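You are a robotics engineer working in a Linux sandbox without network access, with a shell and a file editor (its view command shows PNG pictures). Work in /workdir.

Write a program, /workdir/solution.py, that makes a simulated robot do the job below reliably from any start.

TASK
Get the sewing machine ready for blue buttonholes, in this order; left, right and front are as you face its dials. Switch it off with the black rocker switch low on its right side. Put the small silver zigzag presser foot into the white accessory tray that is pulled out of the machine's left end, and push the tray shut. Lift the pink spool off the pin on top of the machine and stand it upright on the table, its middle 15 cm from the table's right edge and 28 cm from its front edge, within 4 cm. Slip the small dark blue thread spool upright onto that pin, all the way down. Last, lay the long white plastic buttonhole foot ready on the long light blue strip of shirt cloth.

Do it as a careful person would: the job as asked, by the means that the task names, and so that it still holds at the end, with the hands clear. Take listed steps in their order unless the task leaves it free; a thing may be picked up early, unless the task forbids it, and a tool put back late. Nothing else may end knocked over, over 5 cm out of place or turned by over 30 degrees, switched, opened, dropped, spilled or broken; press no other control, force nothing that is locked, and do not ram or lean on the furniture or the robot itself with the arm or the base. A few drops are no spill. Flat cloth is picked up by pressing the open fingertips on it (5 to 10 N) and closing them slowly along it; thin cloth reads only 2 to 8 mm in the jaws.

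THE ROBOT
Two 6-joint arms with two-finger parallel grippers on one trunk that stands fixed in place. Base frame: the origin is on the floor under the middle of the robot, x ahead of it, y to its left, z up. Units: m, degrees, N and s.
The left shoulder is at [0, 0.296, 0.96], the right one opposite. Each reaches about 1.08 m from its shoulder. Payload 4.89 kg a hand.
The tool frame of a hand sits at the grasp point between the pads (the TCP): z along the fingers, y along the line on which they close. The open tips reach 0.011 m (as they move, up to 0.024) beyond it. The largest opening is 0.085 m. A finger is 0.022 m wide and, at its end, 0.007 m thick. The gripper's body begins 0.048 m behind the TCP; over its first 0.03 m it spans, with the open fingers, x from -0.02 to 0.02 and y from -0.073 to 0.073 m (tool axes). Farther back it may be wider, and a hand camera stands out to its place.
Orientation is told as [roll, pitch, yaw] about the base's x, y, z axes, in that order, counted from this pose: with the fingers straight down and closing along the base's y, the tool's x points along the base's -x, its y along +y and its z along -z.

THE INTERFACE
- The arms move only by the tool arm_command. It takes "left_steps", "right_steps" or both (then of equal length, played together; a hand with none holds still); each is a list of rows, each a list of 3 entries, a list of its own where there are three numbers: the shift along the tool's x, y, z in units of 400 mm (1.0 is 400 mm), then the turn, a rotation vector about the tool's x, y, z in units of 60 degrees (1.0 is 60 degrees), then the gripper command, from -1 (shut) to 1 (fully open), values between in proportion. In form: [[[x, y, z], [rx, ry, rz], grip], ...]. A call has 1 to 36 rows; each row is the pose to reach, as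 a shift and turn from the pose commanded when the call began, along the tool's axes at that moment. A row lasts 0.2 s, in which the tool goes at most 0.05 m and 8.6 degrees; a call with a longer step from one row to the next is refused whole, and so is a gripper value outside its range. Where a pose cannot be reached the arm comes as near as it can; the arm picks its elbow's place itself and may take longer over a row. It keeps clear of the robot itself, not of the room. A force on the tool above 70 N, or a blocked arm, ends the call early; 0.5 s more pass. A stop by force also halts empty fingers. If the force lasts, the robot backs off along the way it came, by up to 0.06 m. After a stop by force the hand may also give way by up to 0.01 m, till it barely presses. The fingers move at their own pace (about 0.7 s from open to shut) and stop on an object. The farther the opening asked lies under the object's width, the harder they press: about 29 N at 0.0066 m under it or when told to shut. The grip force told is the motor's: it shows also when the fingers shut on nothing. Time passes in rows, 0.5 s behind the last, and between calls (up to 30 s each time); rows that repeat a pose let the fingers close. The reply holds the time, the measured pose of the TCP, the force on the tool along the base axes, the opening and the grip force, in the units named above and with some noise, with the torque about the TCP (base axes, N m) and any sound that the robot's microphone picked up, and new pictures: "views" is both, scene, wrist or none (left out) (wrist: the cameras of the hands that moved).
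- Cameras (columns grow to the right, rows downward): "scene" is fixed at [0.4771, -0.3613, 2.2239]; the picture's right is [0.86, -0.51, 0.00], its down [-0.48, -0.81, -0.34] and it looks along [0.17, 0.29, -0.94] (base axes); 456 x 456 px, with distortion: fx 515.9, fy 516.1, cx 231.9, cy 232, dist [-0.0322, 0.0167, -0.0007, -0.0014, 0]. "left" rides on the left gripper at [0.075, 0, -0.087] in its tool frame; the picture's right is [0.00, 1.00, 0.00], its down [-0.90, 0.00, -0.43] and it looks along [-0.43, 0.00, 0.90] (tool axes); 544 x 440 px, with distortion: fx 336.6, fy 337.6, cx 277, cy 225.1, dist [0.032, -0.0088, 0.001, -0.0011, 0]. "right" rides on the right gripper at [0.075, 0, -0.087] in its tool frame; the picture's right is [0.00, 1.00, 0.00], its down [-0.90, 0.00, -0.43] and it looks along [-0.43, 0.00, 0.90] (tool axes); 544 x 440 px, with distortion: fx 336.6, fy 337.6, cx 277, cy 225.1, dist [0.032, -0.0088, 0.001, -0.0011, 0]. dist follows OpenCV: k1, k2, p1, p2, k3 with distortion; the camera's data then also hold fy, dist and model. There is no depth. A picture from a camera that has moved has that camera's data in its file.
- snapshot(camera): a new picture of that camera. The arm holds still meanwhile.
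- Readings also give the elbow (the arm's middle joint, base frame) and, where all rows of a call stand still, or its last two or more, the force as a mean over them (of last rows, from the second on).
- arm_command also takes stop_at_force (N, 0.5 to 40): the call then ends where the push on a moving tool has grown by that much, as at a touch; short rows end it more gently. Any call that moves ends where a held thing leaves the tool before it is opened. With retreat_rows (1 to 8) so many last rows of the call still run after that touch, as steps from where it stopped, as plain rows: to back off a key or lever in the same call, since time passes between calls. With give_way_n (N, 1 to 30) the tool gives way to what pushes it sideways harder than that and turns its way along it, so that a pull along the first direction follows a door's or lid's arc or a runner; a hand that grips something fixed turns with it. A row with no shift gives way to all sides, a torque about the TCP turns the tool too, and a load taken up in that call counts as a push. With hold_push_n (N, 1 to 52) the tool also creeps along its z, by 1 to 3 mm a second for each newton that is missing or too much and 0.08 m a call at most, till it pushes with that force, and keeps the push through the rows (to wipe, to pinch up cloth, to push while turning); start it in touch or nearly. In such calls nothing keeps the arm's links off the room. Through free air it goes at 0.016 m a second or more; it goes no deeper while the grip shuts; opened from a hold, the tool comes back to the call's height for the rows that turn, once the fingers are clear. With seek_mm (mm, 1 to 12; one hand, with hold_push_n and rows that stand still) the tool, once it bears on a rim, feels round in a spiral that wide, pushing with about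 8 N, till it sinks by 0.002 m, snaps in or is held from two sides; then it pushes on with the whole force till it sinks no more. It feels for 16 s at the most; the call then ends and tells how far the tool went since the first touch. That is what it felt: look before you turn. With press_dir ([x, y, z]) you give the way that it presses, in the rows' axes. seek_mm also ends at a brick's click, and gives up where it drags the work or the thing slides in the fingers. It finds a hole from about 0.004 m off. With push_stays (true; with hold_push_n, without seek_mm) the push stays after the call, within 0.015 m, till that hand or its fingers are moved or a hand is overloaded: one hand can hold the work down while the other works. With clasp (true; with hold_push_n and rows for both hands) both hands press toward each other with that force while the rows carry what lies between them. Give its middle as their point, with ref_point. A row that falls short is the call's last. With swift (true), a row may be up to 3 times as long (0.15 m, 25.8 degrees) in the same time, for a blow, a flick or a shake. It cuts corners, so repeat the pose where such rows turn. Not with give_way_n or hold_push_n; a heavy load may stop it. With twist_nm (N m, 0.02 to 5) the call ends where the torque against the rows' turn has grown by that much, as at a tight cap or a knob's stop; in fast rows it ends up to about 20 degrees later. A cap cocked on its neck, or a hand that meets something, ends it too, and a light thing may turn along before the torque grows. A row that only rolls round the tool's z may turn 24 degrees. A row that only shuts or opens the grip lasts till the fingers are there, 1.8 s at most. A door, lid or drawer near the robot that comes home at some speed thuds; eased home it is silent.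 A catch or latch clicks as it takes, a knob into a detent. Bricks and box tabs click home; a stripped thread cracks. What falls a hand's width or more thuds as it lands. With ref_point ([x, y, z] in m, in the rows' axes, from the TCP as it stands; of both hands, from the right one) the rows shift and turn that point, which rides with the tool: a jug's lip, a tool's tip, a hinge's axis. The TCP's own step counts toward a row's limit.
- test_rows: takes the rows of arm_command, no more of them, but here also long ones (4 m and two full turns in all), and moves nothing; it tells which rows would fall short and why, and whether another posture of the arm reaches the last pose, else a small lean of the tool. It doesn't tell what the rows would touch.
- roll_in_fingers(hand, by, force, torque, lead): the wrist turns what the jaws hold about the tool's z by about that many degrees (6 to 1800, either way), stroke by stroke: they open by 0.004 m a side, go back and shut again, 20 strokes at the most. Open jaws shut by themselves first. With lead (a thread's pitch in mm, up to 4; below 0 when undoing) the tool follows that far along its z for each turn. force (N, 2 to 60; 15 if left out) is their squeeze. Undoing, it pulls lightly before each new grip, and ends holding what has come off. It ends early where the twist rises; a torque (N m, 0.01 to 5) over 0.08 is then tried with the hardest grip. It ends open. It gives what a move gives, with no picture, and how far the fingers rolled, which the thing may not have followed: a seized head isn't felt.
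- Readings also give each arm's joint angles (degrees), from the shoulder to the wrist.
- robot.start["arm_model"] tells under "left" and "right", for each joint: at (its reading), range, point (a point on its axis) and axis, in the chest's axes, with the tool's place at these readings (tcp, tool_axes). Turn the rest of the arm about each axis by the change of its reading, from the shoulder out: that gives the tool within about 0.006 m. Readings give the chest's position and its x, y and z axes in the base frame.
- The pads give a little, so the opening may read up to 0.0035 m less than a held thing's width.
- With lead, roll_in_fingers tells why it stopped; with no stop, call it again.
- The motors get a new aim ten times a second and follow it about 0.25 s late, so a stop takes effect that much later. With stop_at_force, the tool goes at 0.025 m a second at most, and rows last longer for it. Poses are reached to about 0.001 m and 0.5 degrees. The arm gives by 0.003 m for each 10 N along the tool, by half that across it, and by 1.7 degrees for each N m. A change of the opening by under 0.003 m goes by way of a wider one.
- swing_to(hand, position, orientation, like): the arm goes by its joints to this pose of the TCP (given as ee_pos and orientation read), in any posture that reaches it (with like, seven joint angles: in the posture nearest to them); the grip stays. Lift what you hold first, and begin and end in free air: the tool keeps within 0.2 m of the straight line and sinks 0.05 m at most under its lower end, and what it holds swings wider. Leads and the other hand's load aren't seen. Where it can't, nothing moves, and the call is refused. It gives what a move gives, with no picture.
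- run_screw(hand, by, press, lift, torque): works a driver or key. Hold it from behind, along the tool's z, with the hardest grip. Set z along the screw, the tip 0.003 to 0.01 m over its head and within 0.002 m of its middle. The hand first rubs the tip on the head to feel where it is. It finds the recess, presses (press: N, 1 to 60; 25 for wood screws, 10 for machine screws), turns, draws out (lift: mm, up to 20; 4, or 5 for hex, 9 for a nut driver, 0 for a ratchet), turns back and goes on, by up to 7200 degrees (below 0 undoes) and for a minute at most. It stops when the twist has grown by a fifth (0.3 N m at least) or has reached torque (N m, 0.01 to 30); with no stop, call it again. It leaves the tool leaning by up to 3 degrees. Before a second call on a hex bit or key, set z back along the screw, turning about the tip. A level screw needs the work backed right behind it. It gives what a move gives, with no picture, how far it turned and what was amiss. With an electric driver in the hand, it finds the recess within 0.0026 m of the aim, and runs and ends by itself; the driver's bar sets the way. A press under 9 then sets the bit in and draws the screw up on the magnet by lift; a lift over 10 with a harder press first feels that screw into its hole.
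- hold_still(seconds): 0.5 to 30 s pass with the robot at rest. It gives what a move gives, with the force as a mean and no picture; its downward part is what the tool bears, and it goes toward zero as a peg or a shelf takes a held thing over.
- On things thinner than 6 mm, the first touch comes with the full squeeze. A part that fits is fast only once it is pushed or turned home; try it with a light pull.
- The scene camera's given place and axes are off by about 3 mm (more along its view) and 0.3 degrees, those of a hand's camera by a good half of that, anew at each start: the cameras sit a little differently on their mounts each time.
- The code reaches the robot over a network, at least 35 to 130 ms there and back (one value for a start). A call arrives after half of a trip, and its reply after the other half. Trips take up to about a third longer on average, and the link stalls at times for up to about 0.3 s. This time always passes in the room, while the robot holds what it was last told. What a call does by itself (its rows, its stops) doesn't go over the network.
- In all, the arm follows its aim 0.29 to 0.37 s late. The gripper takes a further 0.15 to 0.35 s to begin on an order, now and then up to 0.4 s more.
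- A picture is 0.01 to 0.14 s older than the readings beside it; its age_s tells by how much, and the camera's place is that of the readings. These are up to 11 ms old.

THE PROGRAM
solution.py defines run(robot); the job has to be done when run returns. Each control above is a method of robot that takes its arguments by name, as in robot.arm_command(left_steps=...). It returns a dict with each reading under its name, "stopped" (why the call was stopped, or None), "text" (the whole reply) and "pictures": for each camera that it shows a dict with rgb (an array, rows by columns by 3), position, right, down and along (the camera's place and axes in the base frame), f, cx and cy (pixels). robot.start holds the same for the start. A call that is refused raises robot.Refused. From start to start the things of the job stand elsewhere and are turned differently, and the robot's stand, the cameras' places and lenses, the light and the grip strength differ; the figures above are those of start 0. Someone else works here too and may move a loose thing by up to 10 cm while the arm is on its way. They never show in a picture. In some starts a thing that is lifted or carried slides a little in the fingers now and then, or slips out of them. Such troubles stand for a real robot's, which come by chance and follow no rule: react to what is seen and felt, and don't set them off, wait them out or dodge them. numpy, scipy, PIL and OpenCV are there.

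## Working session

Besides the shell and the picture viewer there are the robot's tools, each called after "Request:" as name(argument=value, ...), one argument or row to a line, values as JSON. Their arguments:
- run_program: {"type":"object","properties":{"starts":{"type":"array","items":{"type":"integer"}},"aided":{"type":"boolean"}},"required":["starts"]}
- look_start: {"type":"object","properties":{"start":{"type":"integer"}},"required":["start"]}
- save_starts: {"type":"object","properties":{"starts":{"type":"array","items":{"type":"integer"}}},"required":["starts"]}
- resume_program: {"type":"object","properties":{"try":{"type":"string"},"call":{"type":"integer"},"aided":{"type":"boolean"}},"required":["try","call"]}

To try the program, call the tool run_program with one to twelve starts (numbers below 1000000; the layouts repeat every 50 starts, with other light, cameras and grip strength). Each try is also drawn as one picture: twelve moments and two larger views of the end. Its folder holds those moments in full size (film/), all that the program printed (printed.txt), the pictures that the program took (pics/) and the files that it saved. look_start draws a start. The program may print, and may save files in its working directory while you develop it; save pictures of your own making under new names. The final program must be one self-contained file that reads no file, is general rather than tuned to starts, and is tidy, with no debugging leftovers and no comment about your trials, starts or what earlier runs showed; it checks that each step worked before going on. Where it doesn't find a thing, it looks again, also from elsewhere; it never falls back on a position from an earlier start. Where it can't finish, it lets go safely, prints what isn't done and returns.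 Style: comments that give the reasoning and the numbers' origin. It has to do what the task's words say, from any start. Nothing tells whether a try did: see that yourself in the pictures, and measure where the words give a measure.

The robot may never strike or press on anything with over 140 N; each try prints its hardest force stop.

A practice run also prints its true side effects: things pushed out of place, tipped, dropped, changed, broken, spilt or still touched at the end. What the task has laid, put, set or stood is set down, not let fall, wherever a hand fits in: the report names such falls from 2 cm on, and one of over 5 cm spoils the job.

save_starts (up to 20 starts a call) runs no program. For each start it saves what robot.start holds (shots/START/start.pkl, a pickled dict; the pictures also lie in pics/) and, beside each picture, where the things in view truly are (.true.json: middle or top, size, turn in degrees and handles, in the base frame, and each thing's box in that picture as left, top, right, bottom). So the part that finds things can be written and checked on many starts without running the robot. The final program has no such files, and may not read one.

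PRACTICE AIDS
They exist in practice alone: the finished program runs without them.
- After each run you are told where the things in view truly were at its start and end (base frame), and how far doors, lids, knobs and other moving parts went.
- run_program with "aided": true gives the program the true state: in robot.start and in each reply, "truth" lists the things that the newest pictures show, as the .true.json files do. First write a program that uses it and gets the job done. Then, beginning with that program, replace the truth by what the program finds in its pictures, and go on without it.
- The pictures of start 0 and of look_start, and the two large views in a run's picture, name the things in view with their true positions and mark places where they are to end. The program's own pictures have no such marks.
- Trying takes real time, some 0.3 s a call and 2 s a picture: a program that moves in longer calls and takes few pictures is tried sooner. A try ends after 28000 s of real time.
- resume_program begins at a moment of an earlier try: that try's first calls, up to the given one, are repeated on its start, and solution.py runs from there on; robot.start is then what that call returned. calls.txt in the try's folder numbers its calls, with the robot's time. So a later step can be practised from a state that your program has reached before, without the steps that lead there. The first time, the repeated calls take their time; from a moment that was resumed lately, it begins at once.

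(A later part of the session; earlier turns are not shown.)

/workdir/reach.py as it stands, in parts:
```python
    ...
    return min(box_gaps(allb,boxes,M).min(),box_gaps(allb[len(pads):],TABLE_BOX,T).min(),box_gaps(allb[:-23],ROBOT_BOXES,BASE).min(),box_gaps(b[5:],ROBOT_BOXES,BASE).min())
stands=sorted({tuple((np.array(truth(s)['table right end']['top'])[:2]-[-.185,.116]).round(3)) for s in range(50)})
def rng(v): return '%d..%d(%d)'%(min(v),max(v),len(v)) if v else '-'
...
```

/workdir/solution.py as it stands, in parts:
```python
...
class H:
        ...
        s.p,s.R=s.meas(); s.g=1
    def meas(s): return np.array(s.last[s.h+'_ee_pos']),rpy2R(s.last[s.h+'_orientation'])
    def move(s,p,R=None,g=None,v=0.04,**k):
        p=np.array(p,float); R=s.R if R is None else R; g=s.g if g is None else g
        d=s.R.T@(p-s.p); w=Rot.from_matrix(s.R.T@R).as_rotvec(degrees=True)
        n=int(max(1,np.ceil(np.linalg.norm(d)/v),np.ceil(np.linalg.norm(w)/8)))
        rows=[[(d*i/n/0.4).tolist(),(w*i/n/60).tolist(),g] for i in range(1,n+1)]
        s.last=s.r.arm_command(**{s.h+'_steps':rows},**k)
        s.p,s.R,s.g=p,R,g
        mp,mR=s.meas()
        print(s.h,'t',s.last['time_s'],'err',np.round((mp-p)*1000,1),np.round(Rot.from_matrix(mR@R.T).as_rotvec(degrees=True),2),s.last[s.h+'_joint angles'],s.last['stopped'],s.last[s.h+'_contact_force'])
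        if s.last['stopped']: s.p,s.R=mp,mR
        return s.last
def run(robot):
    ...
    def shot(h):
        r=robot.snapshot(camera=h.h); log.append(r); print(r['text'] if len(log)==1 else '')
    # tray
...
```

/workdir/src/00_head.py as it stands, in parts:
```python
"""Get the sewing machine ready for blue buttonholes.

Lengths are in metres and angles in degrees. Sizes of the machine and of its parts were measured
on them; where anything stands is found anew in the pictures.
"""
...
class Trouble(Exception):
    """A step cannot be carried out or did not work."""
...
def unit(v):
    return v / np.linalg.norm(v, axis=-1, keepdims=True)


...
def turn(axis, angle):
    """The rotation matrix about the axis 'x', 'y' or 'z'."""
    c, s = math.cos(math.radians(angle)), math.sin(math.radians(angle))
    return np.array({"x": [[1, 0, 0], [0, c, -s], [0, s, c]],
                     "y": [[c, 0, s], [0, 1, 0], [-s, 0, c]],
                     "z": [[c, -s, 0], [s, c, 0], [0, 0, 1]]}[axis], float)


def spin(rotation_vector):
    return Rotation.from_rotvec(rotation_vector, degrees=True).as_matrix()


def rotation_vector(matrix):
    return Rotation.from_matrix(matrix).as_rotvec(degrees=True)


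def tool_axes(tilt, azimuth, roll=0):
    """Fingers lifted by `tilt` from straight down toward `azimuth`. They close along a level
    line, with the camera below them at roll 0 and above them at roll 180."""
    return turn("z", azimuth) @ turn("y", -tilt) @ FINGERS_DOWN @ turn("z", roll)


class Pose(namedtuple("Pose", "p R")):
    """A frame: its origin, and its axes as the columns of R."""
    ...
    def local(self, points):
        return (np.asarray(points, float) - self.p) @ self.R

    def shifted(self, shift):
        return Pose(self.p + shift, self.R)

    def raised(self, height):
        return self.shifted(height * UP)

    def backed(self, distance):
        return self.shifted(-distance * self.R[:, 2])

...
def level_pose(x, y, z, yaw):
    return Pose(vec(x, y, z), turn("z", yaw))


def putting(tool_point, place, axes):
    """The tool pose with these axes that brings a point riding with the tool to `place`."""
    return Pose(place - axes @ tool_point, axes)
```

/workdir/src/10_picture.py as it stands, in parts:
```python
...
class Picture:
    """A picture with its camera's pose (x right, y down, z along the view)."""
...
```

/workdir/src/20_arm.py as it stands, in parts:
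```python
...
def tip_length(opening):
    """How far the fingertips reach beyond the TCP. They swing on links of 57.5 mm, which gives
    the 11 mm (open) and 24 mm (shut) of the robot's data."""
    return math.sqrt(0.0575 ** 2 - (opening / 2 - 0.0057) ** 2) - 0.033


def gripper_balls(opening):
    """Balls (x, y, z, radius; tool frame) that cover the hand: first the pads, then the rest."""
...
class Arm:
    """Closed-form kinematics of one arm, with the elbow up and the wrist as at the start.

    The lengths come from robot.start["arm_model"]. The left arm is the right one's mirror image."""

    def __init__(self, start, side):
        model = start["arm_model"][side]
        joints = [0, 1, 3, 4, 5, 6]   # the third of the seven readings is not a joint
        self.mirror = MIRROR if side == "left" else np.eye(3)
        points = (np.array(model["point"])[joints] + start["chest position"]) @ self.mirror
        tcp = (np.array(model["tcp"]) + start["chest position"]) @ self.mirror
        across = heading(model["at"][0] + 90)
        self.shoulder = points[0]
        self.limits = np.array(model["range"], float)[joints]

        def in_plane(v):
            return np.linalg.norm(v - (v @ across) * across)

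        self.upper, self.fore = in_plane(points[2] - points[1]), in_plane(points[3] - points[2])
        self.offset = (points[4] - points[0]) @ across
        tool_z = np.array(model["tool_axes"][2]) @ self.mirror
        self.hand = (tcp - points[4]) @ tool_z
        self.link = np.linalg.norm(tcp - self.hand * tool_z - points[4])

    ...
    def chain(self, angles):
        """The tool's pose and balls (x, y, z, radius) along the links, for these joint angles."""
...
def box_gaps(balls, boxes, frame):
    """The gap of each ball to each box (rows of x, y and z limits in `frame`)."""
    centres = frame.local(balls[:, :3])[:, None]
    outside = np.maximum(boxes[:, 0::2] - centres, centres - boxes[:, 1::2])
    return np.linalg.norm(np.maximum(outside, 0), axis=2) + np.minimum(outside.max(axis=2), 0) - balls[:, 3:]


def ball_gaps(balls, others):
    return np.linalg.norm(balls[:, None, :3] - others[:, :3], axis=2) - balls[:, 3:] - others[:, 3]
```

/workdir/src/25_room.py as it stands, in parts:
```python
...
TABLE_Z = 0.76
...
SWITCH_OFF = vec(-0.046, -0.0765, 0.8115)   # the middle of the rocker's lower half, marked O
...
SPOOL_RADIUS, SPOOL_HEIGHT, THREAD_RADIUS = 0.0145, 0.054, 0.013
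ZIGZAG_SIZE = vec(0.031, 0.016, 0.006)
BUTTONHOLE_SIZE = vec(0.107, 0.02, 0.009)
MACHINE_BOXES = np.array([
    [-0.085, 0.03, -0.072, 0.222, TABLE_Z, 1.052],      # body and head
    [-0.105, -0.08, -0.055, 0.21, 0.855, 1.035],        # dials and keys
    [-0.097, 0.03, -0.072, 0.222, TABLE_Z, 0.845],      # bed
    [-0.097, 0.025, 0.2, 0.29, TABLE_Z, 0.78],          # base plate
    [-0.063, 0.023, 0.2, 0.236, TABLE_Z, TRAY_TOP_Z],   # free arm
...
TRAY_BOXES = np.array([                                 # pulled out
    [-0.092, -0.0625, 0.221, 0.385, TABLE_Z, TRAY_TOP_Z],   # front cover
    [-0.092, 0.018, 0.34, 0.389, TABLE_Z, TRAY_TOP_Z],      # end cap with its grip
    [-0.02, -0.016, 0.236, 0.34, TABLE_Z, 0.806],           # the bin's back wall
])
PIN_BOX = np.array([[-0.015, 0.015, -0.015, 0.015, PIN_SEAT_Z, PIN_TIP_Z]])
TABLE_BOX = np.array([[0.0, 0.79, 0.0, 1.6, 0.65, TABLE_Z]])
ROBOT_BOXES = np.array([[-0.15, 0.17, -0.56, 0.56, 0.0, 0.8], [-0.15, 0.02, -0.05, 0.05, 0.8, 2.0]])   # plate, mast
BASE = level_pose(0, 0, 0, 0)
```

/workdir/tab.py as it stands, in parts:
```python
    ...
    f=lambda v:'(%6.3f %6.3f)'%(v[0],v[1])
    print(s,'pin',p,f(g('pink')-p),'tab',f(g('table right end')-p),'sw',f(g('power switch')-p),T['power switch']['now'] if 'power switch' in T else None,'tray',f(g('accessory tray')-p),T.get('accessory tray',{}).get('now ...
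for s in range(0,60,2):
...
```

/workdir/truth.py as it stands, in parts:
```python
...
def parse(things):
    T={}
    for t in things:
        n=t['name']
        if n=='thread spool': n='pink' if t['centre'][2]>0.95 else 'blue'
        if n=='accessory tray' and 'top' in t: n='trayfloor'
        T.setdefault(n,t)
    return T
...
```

```bash
cd /workdir; cat >> src/25_room.py <<'E'
class Room:
    """What the arms have to keep clear of."""

    def __init__(self):
        self.machine = None   # the frames, once they are found
        self.table = None
        self.things = {}      # balls (x, y, z, radius) round the loose things, by name

    def gap(self, pads, rest, ignore=()):
        """The least gap between the balls and the room. The pads may come down to the table."""
        if self.machine is None:
            return 1.0
        balls = np.vstack([pads, rest])
        boxes = [MACHINE_BOXES] + [box for name, box in (("tray", TRAY_BOXES), ("pin", PIN_BOX)) if name not in ignore]
        gaps = [box_gaps(balls, np.vstack(boxes), self.machine).min(), box_gaps(rest, TABLE_BOX, self.table).min()]
        gaps += [ball_gaps(balls, thing).min() for name, thing in self.things.items() if name not in ignore]
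        return min(gaps)


E
cat > src/30_hand.py <<'E'
# ---------------------------------------------------------------------------------------------
# Moving a hand
# ---------------------------------------------------------------------------------------------

MAX_ROWS = 36
ROW_SHIFT, ROW_TURN = 0.04, 7.0   # a little under the 0.05 m and 8.6 degrees that a row may have
FEEL_SHIFT = 0.0015               # a stop acts 0.3 s late: rows this short overshoot by about 2 mm
TRAVEL_GAP = 0.025
CRUISE_Z = TABLE_Z + SPOOL_HEIGHT + 0.006   # nothing loose on the table is taller

# The hand camera in the tool's frame, as the robot's data give it.
CAMERA_MOUNT = Pose(vec(0.075, 0, -0.0875), turn("y", -25.55) @ turn("z", 90))


class Lost(Trouble):
    """What the hand held has left it."""


def between(a, b, share):
    return Pose(a.p + share * (b.p - a.p), spin(share * rotation_vector(b.R @ a.R.T)) @ a.R)


def eased(length):
    """Shares of a way that is `length` full rows long, with a gentle start and end."""
    count = math.ceil(length) + (2 if length > 1.5 else 1)
    speed = np.minimum(np.minimum(np.arange(count) + 0.7, np.arange(count)[::-1] + 0.7), 2.0)
    return np.cumsum(speed) / speed.sum()


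class Hand:
    def __init__(self, robot, side, room):
        self.robot, self.side, self.room = robot, side, room
        self.arm = Arm(robot.start, side)
        self.other = None
        self.grip = 1.0
        self.load = np.zeros((0, 4))   # balls round what it holds, in the tool's frame
        self.mount_error = None
        self.read(robot.start)

    def read(self, reply):
        turned = Rotation.from_euler("xyz", reply[self.side + "_orientation"], degrees=True)
        self.pose = Pose(np.array(reply[self.side + "_ee_pos"], float), turned.as_matrix() @ FINGERS_DOWN)
        self.angles = np.delete(np.array(reply[self.side + "_joint angles"], float), 2)
        self.opening = reply[self.side + "_opening"]
        self.force = np.array(reply[self.side + "_contact_force"], float)
        self.reply = reply

    @property
    def holding(self):
        return len(self.load) > 0

    # ----- what is free -----

    def balls(self, angles, opening):
        """The balls of the pads (with the load), of the rest of the hand and of the links."""
        pose, links = self.arm.chain(angles)
        pads, rest = gripper_balls(opening)
        pads = np.vstack([pads, self.load])
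        return np.c_[pose(pads[:, :3]), pads[:, 3]], np.c_[pose(rest[:, :3]), rest[:, 3]], links

    def gap_at(self, angles, opening=None, ignore=(), cruising=False):
        pads, rest, links = self.balls(angles, self.opening if opening is None else opening)
        balls = np.vstack([pads, rest, links])
        # The upper arm (the links' first five balls) is always near the robot's own plate.
        gaps = [self.room.gap(pads, np.vstack([rest, links]), ignore),
                box_gaps(np.vstack([pads, rest, links[5:]]), ROBOT_BOXES, BASE).min(),
                ball_gaps(np.vstack([pads, rest]), links[:10]).min()]
        if "other arm" not in ignore:
            gaps.append(ball_gaps(balls, np.vstack(self.other.balls(self.other.angles, WIDEST))).min() - 0.02)
        if cruising:
            gaps.append(np.min(balls[:, 2] - balls[:, 3]) - CRUISE_Z + TRAVEL_GAP)
        return min(gaps)

    def gap(self, poses, opening=None, ignore=()):
        """The least gap over these poses; -1 if one is out of reach."""
        joints = [self.arm.joints(pose) for pose in poses]
        if any(j is None for j in joints) or np.abs(np.diff(joints, axis=0)).max(initial=0) > 90:
            return -1.0
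        return min(self.gap_at(j, opening, ignore) for j in joints)

    def effort(self, pose):
        """How far the joints have to turn to get there."""
        return np.abs((self.arm.joints(pose) - self.angles) * [2, 2, 1.5, 1, 1, 0.5]).sum()

    # ----- moves -----

    def play(self, poses, **options):
        """Go through the poses, one a row. Gives why the robot stopped early, or None."""
        for first in range(0, len(poses), MAX_ROWS):
            rows = [[(self.pose.local(pose.p) / 0.4).tolist(),
                     (rotation_vector(self.pose.R.T @ pose.R) / 60).tolist(), self.grip]
                    for pose in poses[first:first + MAX_ROWS]]
            self.read(self.robot.arm_command(**{self.side + "_steps": rows}, **options))
            self.check_load()
            if self.reply["stopped"]:
                return self.reply["stopped"]
        return None

    def check_load(self):
        if self.holding and self.opening < 0.002:
            self.load = np.zeros((0, 4))
            raise Lost("it slipped out of the fingers")

    def free_move(self, poses):
        stopped = self.play(poses)
        if stopped:
            raise Trouble(f"the {self.side} arm was stopped: {stopped}")
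        if np.linalg.norm(self.pose.p - poses[-1].p) > 0.01:
            raise Trouble(f"the {self.side} arm fell short")

    def line(self, target, row_shift=ROW_SHIFT):
        """Go straight to a pose through free air."""
        length = max(np.linalg.norm(target.p - self.pose.p) / row_shift,
                     np.linalg.norm(rotation_vector(target.R @ self.pose.R.T)) / ROW_TURN)
        self.free_move([between(self.pose, target, share) for share in eased(length)])

    def settle(self, target, within=0.0004):
        """A move ends up to 1 mm off; short further moves take most of that out."""
        for _ in range(3):
            if np.linalg.norm(target.p - self.pose.p) < within:
                break
            self.line(target)

    def feel(self, target, force, row_shift=FEEL_SHIFT):
        """Go slowly toward a pose. Tells whether a touch of this force ended the move."""
        count = max(2, math.ceil(np.linalg.norm(target.p - self.pose.p) / row_shift))
        poses = [between(self.pose, target, (k + 1) / count) for k in range(count)]
        return self.play(poses, stop_at_force=force) is not None

    def open_to(self, opening):
        self.grip = float(np.clip(2 * opening / WIDEST - 1, -1, 1))
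        self.play([self.pose])

    def route(self, goal):
        """Joint angles from here to `goal` between which straight joint moves are free."""
        here = self.arm.joints(self.pose, spare=0)
        here = self.angles if here is None else here
        there = self.arm.joints(goal)
        if there is None:
            raise Trouble(f"the {self.side} arm cannot reach there")
        ends = [self.gap_at(j, cruising=True) for j in (here, there)]

        def free(a, b):
            for j in np.linspace(a, b, math.ceil(np.abs(b - a).max() / 2.5) + 2):
                # Close to a tight end the way can only be as wide as it is there.
                need = min([TRAVEL_GAP] + [gap - 0.003 + 0.0005 * np.abs(j - end).max()
                                           for gap, end in zip(ends, (here, there))])
                if self.gap_at(j, cruising=True) < need:
                    return False
            return True

        def lifted(pose, other):
            """Stations over a pose: straight up, drawn toward the robot, or level with the other end."""
            home = unit((self.arm.shoulder @ self.arm.mirror - pose.p) * [1, 1, 0])
            shifts = [up * UP + back * home for back in (0, 0.1, 0.2) for up in (0, 0.05, 0.12, 0.22) if up or back]
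            shifts += [(other.p[2] - pose.p[2] + up) * UP for up in (0, 0.05) if other.p[2] > pose.p[2]]
            return [j for j in (self.arm.joints(pose.shifted(s)) for s in shifts) if j is not None]

        outs = [here] + [j for j in lifted(self.pose, goal) if free(here, j)]
        ins = [there] + [j for j in lifted(goal, self.pose) if free(j, there)]
        ways = sorted((np.array([here, a, b, there]) for a in outs for b in ins),
                      key=lambda way: np.linalg.norm(np.diff(way, axis=0), axis=1).sum())
        for way in ways:
            if free(way[1], way[2]):
                return way
        raise Trouble(f"no free way for the {self.side} arm")

    def travel(self, goal):
        """Go to a pose by a free way. It is laid out in joint angles, so that no joint meets its limit."""
        way = self.route(goal)
        fine = np.vstack([np.linspace(a, b, math.ceil(np.abs(b - a).max()) + 1, endpoint=False)
                          for a, b in zip(way, way[1:])] + [way[-1]])
        poses = [self.arm.chain(j)[0] for j in fine]
        rows = np.cumsum([0] + [max(np.linalg.norm(b.p - a.p) / ROW_SHIFT, np.abs(step).max() / 9,
                                    np.linalg.norm(rotation_vector(b.R @ a.R.T)) / ROW_TURN, 1e-9)
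                                for a, b, step in zip(poses, poses[1:], np.diff(fine, axis=0))])
        at = eased(rows[-1]) * rows[-1]
        self.free_move([self.arm.chain(j)[0] for j in np.column_stack([np.interp(at, rows, c) for c in fine.T])])

    def park(self):
        """Wait high up, in front of the own shoulder and turned a little outward."""
        for pan in (-20, -8, 5):
            angles = vec(pan, -20, 95, 75, 90, pan)
            if self.gap_at(angles, ignore=("other arm",)) > 0.05:
                break
        if np.abs(angles - self.angles).max() > 3:
            self.travel(self.arm.chain(angles)[0])

    # ----- the camera -----

    def picture(self):
        return Picture(self.robot.snapshot(camera=self.side)["pictures"][self.side], self.mount_error)

    def viewpoints(self, target, distance, toward=UP, slack=30):
        """Free poses that show `target` above the fingers in the picture, seen from about the
        direction `toward`; the best come first."""
        options = []
        for tilt, azimuth, roll, off in itertools.product(range(-20, 81, 10), range(-90, 91, 30), (0, 180), (14, 22)):
            axes = tool_axes(tilt, azimuth, roll)
            sight = turn("y", -off)[:, 2]
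            error = math.degrees(math.acos(np.clip(-axes @ sight @ toward, -1, 1)))
            pose = putting(CAMERA_MOUNT.p + distance * sight, target, axes)
            if error < slack and self.arm.joints(pose, spare=0.015) is not None:
                options.append((15 * error + self.effort(pose), len(options), pose))
        return (pose for _, _, pose in sorted(options)
                if self.gap_at(self.arm.joints(pose), cruising=True) > TRAVEL_GAP)

    def look(self, target, distance, toward=UP, slack=30):
        pose = next(self.viewpoints(target, distance, toward, slack), None)
        if pose is None:
            raise Trouble(f"the {self.side} hand finds no place to look from")
        self.travel(pose)
        return self.picture()


E
cat > aided.py <<'E'
# ---- development only: aided flow ----
import pickle
LOG=[]
class Spy:
    def __init__(s,robot):
        s.r=robot; s.start=robot.start; s.Refused=robot.Refused; s.T={}; s.take(robot.start); s.n=0
    def take(s,r):
        th=r.get('truth')
        if isinstance(th,dict): th=th['things']
        s.now=th
        for t in th or []:
            n=t['name']
            if n=='thread spool':
                s.T['spools']=[u for u in th if u['name']==n]; continue
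            if n=='accessory tray' and 'top' in t: n='trayfloor'
            s.T[n]=t
    def arm_command(s,**k):
        r=s.r.arm_command(**k); s.n+=1; h='left' if 'left_steps' in k else 'right'
        extra=[l for l in r['text'].split('\n') if not l.startswith(('left_','right_','time_s','chest'))]
        print(' ',s.n,r['time_s'],h,len(k[h+'_steps']),{a:b for a,b in k.items() if 'steps' not in a},r[h+'_ee_pos'],r[h+'_orientation'],'F',r[h+'_contact_force'],'w',r[h+'_opening'],r[h+'_grip_force'],r['stopped'],extra)
        s.last=r
        return r
    def snapshot(s,camera):
        r=s.r.snapshot(camera=camera); s.n+=1; s.take(r)
        LOG.append(dict(n=s.n,camera=camera,tag=s.tag,position=r['pictures'][camera]['position'],truth=s.now,last={k:v for k,v in getattr(s,'last',s.start).items() if k not in('pictures','truth','arm_model','text')}))
        pickle.dump(LOG,open('log.pkl','wb'))
        print(' ',s.n,'snapshot',camera,s.tag)
        return r
    tag=''
def best(options,score):
    s=[(score(o),i) for i,o in enumerate(options)]
    v,i=max(s); print('best',round(v,4),i,len(options)); return options[i]
def run(robot):
    robot=Spy(robot); room=Room()
    L,R=Hand(robot,'left',room),Hand(robot,'right',room); L.other,R.other=R,L
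    T=robot.T
    def tag(t): robot.tag=t
    tag('first')
    for h,y in((L,.28),(R,-.2)):
        h.travel(Pose(vec(.45,y,1.28),tool_axes(35,0))); h.picture()
    P=np.array(T['table right end']['top'])-[-.185,.116,.76]
    M=room.machine=level_pose(*P,0); room.table=M.shifted(vec(-.515,-.074,0))
    L.park()
    tag('machine'); R.look(M([-.085,.05,.93]),.4,M.R@unit(vec(-1,0,1)))
    tag('corner'); R.look(M([-.38,.0,.76]),.45)
    tag('table'); R.look(M([-.27,.12,.76]),.42)
    blue=np.array(min(T['spools'],key=lambda t:t['centre'][2])['centre'])
    room.things['blue']=np.array([[*blue[:2],.775,.02],[*blue[:2],.8,.02]])
    # switch
    corner=vec(-.0105,.007,tip_length(0))
    def press(o): return putting(corner,M(SWITCH_OFF),M.R@tool_axes(*o))
    o=best([(t,a) for t in(45,) for a in(70,60,50)],lambda o:min(.004,R.gap([press(o).backed(.05),press(o).backed(.012)],0)))
    p=press(o); tag('switch')
    R.travel(p.backed(.08)); R.picture(); R.open_to(0)
    R.line(p.shifted(M.R@vec(0,-.012,0))); R.picture()
    print('press',R.feel(p.shifted(M.R@vec(0,.008,0)),8,.001),M.local(R.pose(corner)))
    R.line(p.shifted(M.R@vec(0,-.02,0))); R.line(p.backed(.08)); R.open_to(WIDEST); tag('switched'); R.picture()
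    print(T['power switch']['now'])
    R.park()
    # zigzag
    def flat(h,name,size,key):
        tag('find '+key); h.look(np.array(T[name]['centre']),.35)
        for attempt in range(4):
            t=T[name]; c=np.array(t['centre']); c[2]=TABLE_Z
            opts=[]
            for k in ((0,1,2,3) if key=='zigzag' else (0,2)):
              for tilt in (0,-10,10,-20,20):
                w=size[1] if k%2==0 else size[0]
                ax=tool_axes(tilt,t['yaw']+90+90*k)
                opts.append((putting(vec(np.sign(tilt)*.008,0,tip_length(w)),c+.002*UP,ax),w,tilt,k))
            pose,w,tilt,k=best(opts,lambda o:min(.008,h.gap([o[0],o[0].raised(.07)],o[1]+.014,(key,)))-abs(o[2])*1e-4-(o[3]%2)*5e-4-(h.effort(o[0])*1e-7 if h.arm.joints(o[0]) is not None else 0))
            print('grasp',tilt,k)
            h.travel(pose.raised(.07)); tag('above '+key); h.picture()
            if np.linalg.norm(np.array(T[name]['centre'])[:2]-c[:2])>.002: print('MOVED',c,T[name]); continue
            h.open_to(w+.014); h.line(pose.raised(.012)); tag('low '+key); h.picture()
            if np.linalg.norm(np.array(T[name]['centre'])[:2]-c[:2])>.002: print('MOVED low',c,T[name]); h.line(pose.raised(.07)); h.open_to(WIDEST); continue
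            print('table',h.feel(pose.raised(-.008),3),h.pose.p[2]-pose.p[2])
            h.line(h.pose.raised(.0012+tip_length(w)-tip_length(w+.014)))
            h.open_to(0); h.load=np.array([[0,0,.02,.008]]); h.line(h.pose.raised(.08)); tag('held '+key); h.picture(); print(T[name])
            return
    flat(L,'zigzag presser foot',ZIGZAG_SIZE,'zigzag')
    tip=vec(0,0,tip_length(.016)); w=L.opening
    def drop(o): return putting(tip,M([o[0],o[1],o[2]]),M.R@turn('x',-o[4])@tool_axes(o[3],0))
    def score(o):
        p=drop(o)
        if L.arm.joints(p) is None: return -9
        return min(.003,L.gap([p,p.backed(.03),p.backed(.075).shifted(vec(-.01,0,0))],w+.008))*20-o[2]+.78-o[3]*1e-5-o[4]*1e-5
    L.load=np.zeros((0,4))
    o=best(list(itertools.product((-.039,-.036,-.033),(.28,.288),(.784,.79,.796,.802,.81),(0,4,8,12,16),(0,8))),score); print(o); p=drop(o)
    L.load=np.array([[0,0,.02,.008]])
    above=p.backed(.075).shifted(vec(-.01,0,0))
    L.travel(above); tag('over tray'); L.picture(); L.line(p.backed(.065)); L.line(p.backed(.035)); 
    print('tray floor',L.feel(p.backed(-.004),3),M.local(L.pose(tip)))
    L.line(L.pose.backed(.001)); L.load=np.zeros((0,4)); L.open_to(w+.01); L.line(p.backed(.065)); L.line(above); L.open_to(WIDEST)
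    tag('in tray'); L.look(M([-.04,.29,.79]),.2); print(T['zigzag presser foot'])
    tip=vec(-.0105,-.007,tip_length(0))
    def push(o,y): return putting(tip,M([-.035,y,.81]),M.R@tool_axes(*o))
    o=best([(t,a) for t in(45,) for a in(-80,-65,-50,-35)],lambda o:min(.01,L.gap([push(o,.41).raised(.06),push(o,.41),push(o,.28)],0,('tray',)))-o[1]*1e-6); print(o)
    L.open_to(0); L.travel(push(o,.41).raised(.06)); L.line(push(o,.41)); L.line(push(o,.395))
    print('tray',L.feel(push(o,.278),15,.004),M.local(L.pose(tip)))
    L.line(push(o,.33)); L.open_to(WIDEST); tag('tray shut'); L.picture(); L.look(M([-.04,.29,.84]),.25); print(T['accessory tray'])
    L.park()
    # spools
    G=vec(0,0,.01)
    def at(xy,z,az): return putting(G,vec(xy[0],xy[1],z),tool_axes(60,az,180))
    def sc(o):
        h,az=o; ps=[at(P,1.085,az),at(P,1.152,az)]
        g=h.gap(ps,.06,('pin','other arm'))
        if g<0: return -9
        j=h.arm.joints(ps[1]); return min(g,.01)*1000+min(j[2],50)/5+min(175-abs(j[5]),15)/3+(h is R)*4+(j[4]<90)*5
    h,az=best([(h,a) for h in(R,L) for a in range(-90,91,5)],sc); print(h.side,az)
    def table_az(xy,ign):
        def sc(a):
            ps=[at(xy,.791,a),at(xy,.86,a).backed(.03)]; g=h.gap(ps,.06,ign)
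            return -9 if g<0 else min(g,.015)*1000-h.effort(ps[1])/100
        return best(list(range(-120,121,10)),sc)
    pin=at(P,1.085,az)
    h.travel(pin.raised(.06).backed(.03)); tag('pink above'); h.picture(); h.open_to(.055); h.line(pin.raised(.05)); h.line(pin); tag('pink low'); h.picture()
    h.open_to(0); tag('pink gripped'); h.picture()
    load=np.array([[*(G+k*tool_axes(60,0,180)[2]),.018] for k in(-.018,.01)])
    h.load=load; h.feel(pin.raised(.067),10,.005); tag('pink lifted'); h.picture()
    goal=room.table([.28,.15,0]); a=table_az(goal,()); p=at(goal,.791,a)
    h.travel(p.raised(.07)); tag('pink over table'); h.picture(); h.line(p.raised(.012)); print('set',h.feel(p.raised(-.01),2.5),h.pose.p[2]-p.p[2])
    h.load=np.zeros((0,4)); h.open_to(.055); h.line(p.raised(.06).backed(.03)); h.open_to(WIDEST); tag('pink stood'); h.picture(); print(T['spools'])
    room.things['pink']=np.array([[*goal[:2],.775,.02],[*goal[:2],.8,.02]])
    h.travel(pin.raised(.06).backed(.03)); tag('pin'); h.picture(); h.line(pin.raised(.06)); h.picture(); h.line(pin.raised(.06).backed(.06)); h.picture()
    tag('find blue'); h.look(blue,.35)
    def bl(): return np.array(max([t for t in T['spools'] if t['centre'][2]<.9],key=lambda t:np.linalg.norm(np.array(t['centre'])[:2]-goal[:2]))['centre'])
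    for attempt in range(3):
        blue=bl(); p=at(blue,.791,table_az(blue,('blue',)))
        h.travel(p.raised(.06).backed(.03)); tag('blue above'); h.picture()
        if np.linalg.norm(bl()-blue)>.002: print('MOVED',blue,bl()); h.look(blue,.35); continue
        break
    h.open_to(.055); h.line(p.raised(.05)); h.line(p); tag('blue low'); h.picture(); h.open_to(0); h.load=load; room.things.pop('blue')
    h.line(p.raised(.07)); tag('blue lifted'); h.picture()
    h.travel(pin.raised(.067)); tag('blue over pin'); h.picture(); print(T['spools'])
    sp=np.array(min(T['spools'],key=lambda t:np.linalg.norm(np.array(t['centre'])-h.pose(G)))['centre'])
    d=(P-sp)*[1,1,0]; print('off',d); p=h.pose.shifted(d); h.settle(p)
    print('pin',h.feel(p.raised(-.02),2.5,.001),h.pose.p[2]-pin.p[2])
    print('pin',h.feel(p.raised(-.075),4,.002),h.pose.p[2]-pin.p[2])
    h.load=np.zeros((0,4)); h.open_to(.055); h.line(pin.raised(.06).backed(.03)); h.open_to(WIDEST); tag('blue on'); h.picture(); print(T['spools'])
    h.park()
    h=L if T['white buttonhole foot']['centre'][1]>0 else R
    flat(h,'white buttonhole foot',BUTTONHOLE_SIZE,'buttonhole')
    c=np.array(T['shirt placket strip']['centre'])
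    p=best([putting(vec(0,0,tip_length(.02)),c+.003*UP,tool_axes(0,a)) for a in(90,-90)],lambda p:-h.effort(p))
    h.travel(p.raised(.08)); tag('over strip'); h.picture(); h.line(p.raised(.012)); print('set',h.feel(p.raised(-.01),2.5),h.pose.p[2]-p.p[2])
    h.line(h.pose.raised(.001)); h.load=np.zeros((0,4)); h.open_to(.036); h.line(p.raised(.08)); h.open_to(WIDEST); tag('laid'); h.picture(); h.look(c,.35); h.park()
E
cat src/[0-9]*.py aided.py > solution.py; python3 -c "import solution"
```

```text
(no output)
```

Request:
run_program(
  starts=[6],
  aided=true,
)

```text
start 6: the program crashed; ended at 214 s after 115 calls; force stops 1, the hardest at 70 N; side effects: none; picture: runs/006_start6/film.png
truly, at the start (base frame, m): power switch middle [0.724, -0.099, 0.818], turned to 12.0 degrees (shut -12.0, open 12.0); zigzag presser foot middle [0.48, 0.175, 0.763], turned 61.0 degrees; accessory tray top [0.729, 0.262, 0.782], turned -90.0 degrees; accessory tray middle [0.721, 0.304, 0.812], slid to 0.1 (shut 0.0, open 0.1); thread spool middle [0.77, -0.026, 1.081], turned -59.0 degrees; table right end top [0.585, 0.09, 0.76], turned -90.0 degrees; thread spool middle [0.444, 0.013, 0.787], turned 25.0 degrees; spool pin top [0.77, -0.026, 1.054], turned -90.0 degrees; white buttonhole foot middle [0.51, 0.114, 0.764], turned 106.0 degrees; shirt placket strip middle [0.332, 0.115, 0.761]; thread tension dial middle [0.684, 0.113, 1.008], turned to -0.0 degrees (shut -50.0, open 50.0); winder spindle middle [0.726, -0.056, 1.06], turned to -0.0 degrees (shut 0.0, open 360.0); bobbin winder middle [0.726, -0.049, 1.056], slid to 0.0 (shut 0.0, open 0.01); stitch dial middle [0.681, -0.046, 1.0], turned to -60.0 degrees (shut -100.0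, open 100.0); reverse key middle [0.687, 0.175, 0.972], slid to -0.0 (shut 0.0, open 0.003); start and stop key middle [0.687, 0.175, 0.946], slid to -0.0 (shut 0.0, open 0.003)
truly, at the end (base frame, m): accessory tray top [0.729, 0.162, 0.782], turned -90.0 degrees; accessory tray middle [0.721, 0.204, 0.812], slid to 0.0 (shut 0.0, open 0.1); thread spool middle [0.536, 0.05, 0.787], turned -19.0 degrees; table right end top [0.585, 0.09, 0.76], turned -90.0 degrees; thread spool middle [0.77, -0.025, 1.081], turned -15.0 degrees; spool pin top [0.77, -0.026, 1.054], turned -90.0 degrees; white buttonhole foot middle [0.509, 0.114, 0.764], turned 102.0 degrees; shirt placket strip middle [0.332, 0.115, 0.761]; buttonhole foot carriage middle [0.533, 0.121, 0.762], slid to -0.0001 (shut 0.0, open 0.034); button guide plate middle [0.454, 0.103, 0.763], slid to 0.012 (shut 0.012, open 0.028); spare bobbin middle [0.625, 0.225, 0.766], turned -52.0 degrees; start and stop key middle [0.687, 0.175, 0.946], slid to -0.0 (shut 0.0, open 0.003); speed slider middle [0.683, -0.046, 0.867], slid to -0.0 (shut -0.015, open 0.015); reverse key middle [0.687, 0.175, 0.972], slid to -0.0 (shut 0.0, open 0.003); thread tension dial middle [0.684, 0.113, 1.008], turned to -0.0 degrees (shut -50.0, open 50.0); stitch length dial middle [0.681, -0.046, 0.928], turned to 45.0 degrees (shut -90.0, open 90.0)
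truly, parts that move: power switch turns from -12 (shut) to 12 (open) degrees: 12 at the start, -12 to 12 on the way, -12 at the end; accessory tray slides from 0 (shut) to 100 (open) mm: 100 at the start, -0 to 100 on the way, 0 at the end; thread tension dial turns from -50 (shut) to 50 (open) degrees: -0 at the start, -0 to -0 on the way, -0 at the end; winder spindle turns from 0 (shut) to 360 (open) degrees: -0 at the start, -0 to -0 on the way, 0 at the end; bobbin winder slides from 0 (shut) to 10 (open) mm: 0 at the start, 0 to 0 on the way, 0 at the end; stitch dial turns from -100 (shut) to 100 (open) degrees: -60 at the start, -60 to -60 on the way, -60 at the end; reverse key slides from 0 (shut) to 3 (open) mm: -0 at the start, -0 to -0 on the way, -0 at the end; start and stop key slides from 0 (shut) to 3 (open) mm: -0 at the start, -0 to -0 on the way, -0 at the end
5] w 0.0337 0.0 stopped in row 12 (left hand): the force on the tool changed by as much as was asked; the commanded pose now lies on the row's line, as far along as the tool got ["left joints allow a turn about the tool's z of: [210.0, -130.0]", 'stops so far: 1, the hardest at 70 N', "stopped in row 12 (left hand): the force on the tool changed by as much as was asked; the commanded pose now lies on the row's line, as far along as the tool got"]
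table True -0.0020073322970697305
  113 211.4 left 2 {} [0.5093, 0.1132, 0.7876] [0.0, -20.2, 16.2] F [-0.4, 0.1, 0.0] w 0.0337 0.0 None ["left joints allow a turn about the tool's z of: [210.0, -130.0]", 'stops so far: 1, the hardest at 70 N']
  114 212.7 left 1 {} [0.5093, 0.1131, 0.7881] [0.0, -20.2, 16.2] F [-0.9, 0.2, 1.5] w 0.0245 36.6 None ["left joints allow a turn about the tool's z of: [210.0, -130.0]", 'stops so far: 1, the hardest at 70 N']
  115 214.0 left 4 {} [0.5095, 0.1136, 0.8191] [-0.1, -20.4, 16.2] F [0.3, 1.0, -0.8] w 0.0002 30.1 stopped in row 4 (left hand): the held thing left the tool; the commanded pose is now the measured one ["left joints allow a turn about the tool's z of: [210.0, -130.0]", 'stops so far: 1, the hardest at 70 N', 'stopped in row 4 (left hand): the held thing left the tool; the commanded pose is now the measured one']
Traceback (most recent call last):
  File "solution.py", line 762, in run
    flat(h,'white buttonhole foot',BUTTONHOLE_SIZE,'buttonhole')
    ~~~~^^^^^^^^^^^^^^^^^^^^^^^^^^^^^^^^^^^^^^^^^^^^^^^^^^^^^^^^
  File "solution.py", line 697, in flat
    h.open_to(0); h.load=np.array([[0,0,.02,.008]]); h.line(h.pose.raised(.08)); tag('held '+key); h.picture(); print(T[name])
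                                                     ~~~~~~^^^^^^^^^^^^^^^^^^^^
  File "solution.py", line 518, in line
    self.free_move([between(self.pose, target, share) for share in eased(length)])
    ~~~~~~~~~~~~~~^^^^^^^^^^^^^^^^^^^^^^^^^^^^^^^^^^^^^^^^^^^^^^^^^^^^^^^^^^^^^^^^
  File "solution.py", line 508, in free_move
    stopped = self.play(poses)
  File "solution.py", line 497, in play
    self.check_load()
    ~~~~~~~~~~~~~~~^^
  File "solution.py", line 505, in check_load
    raise Lost("it slipped out of the fingers")
<run_path>.Lost: it slipped out of the fingers
```

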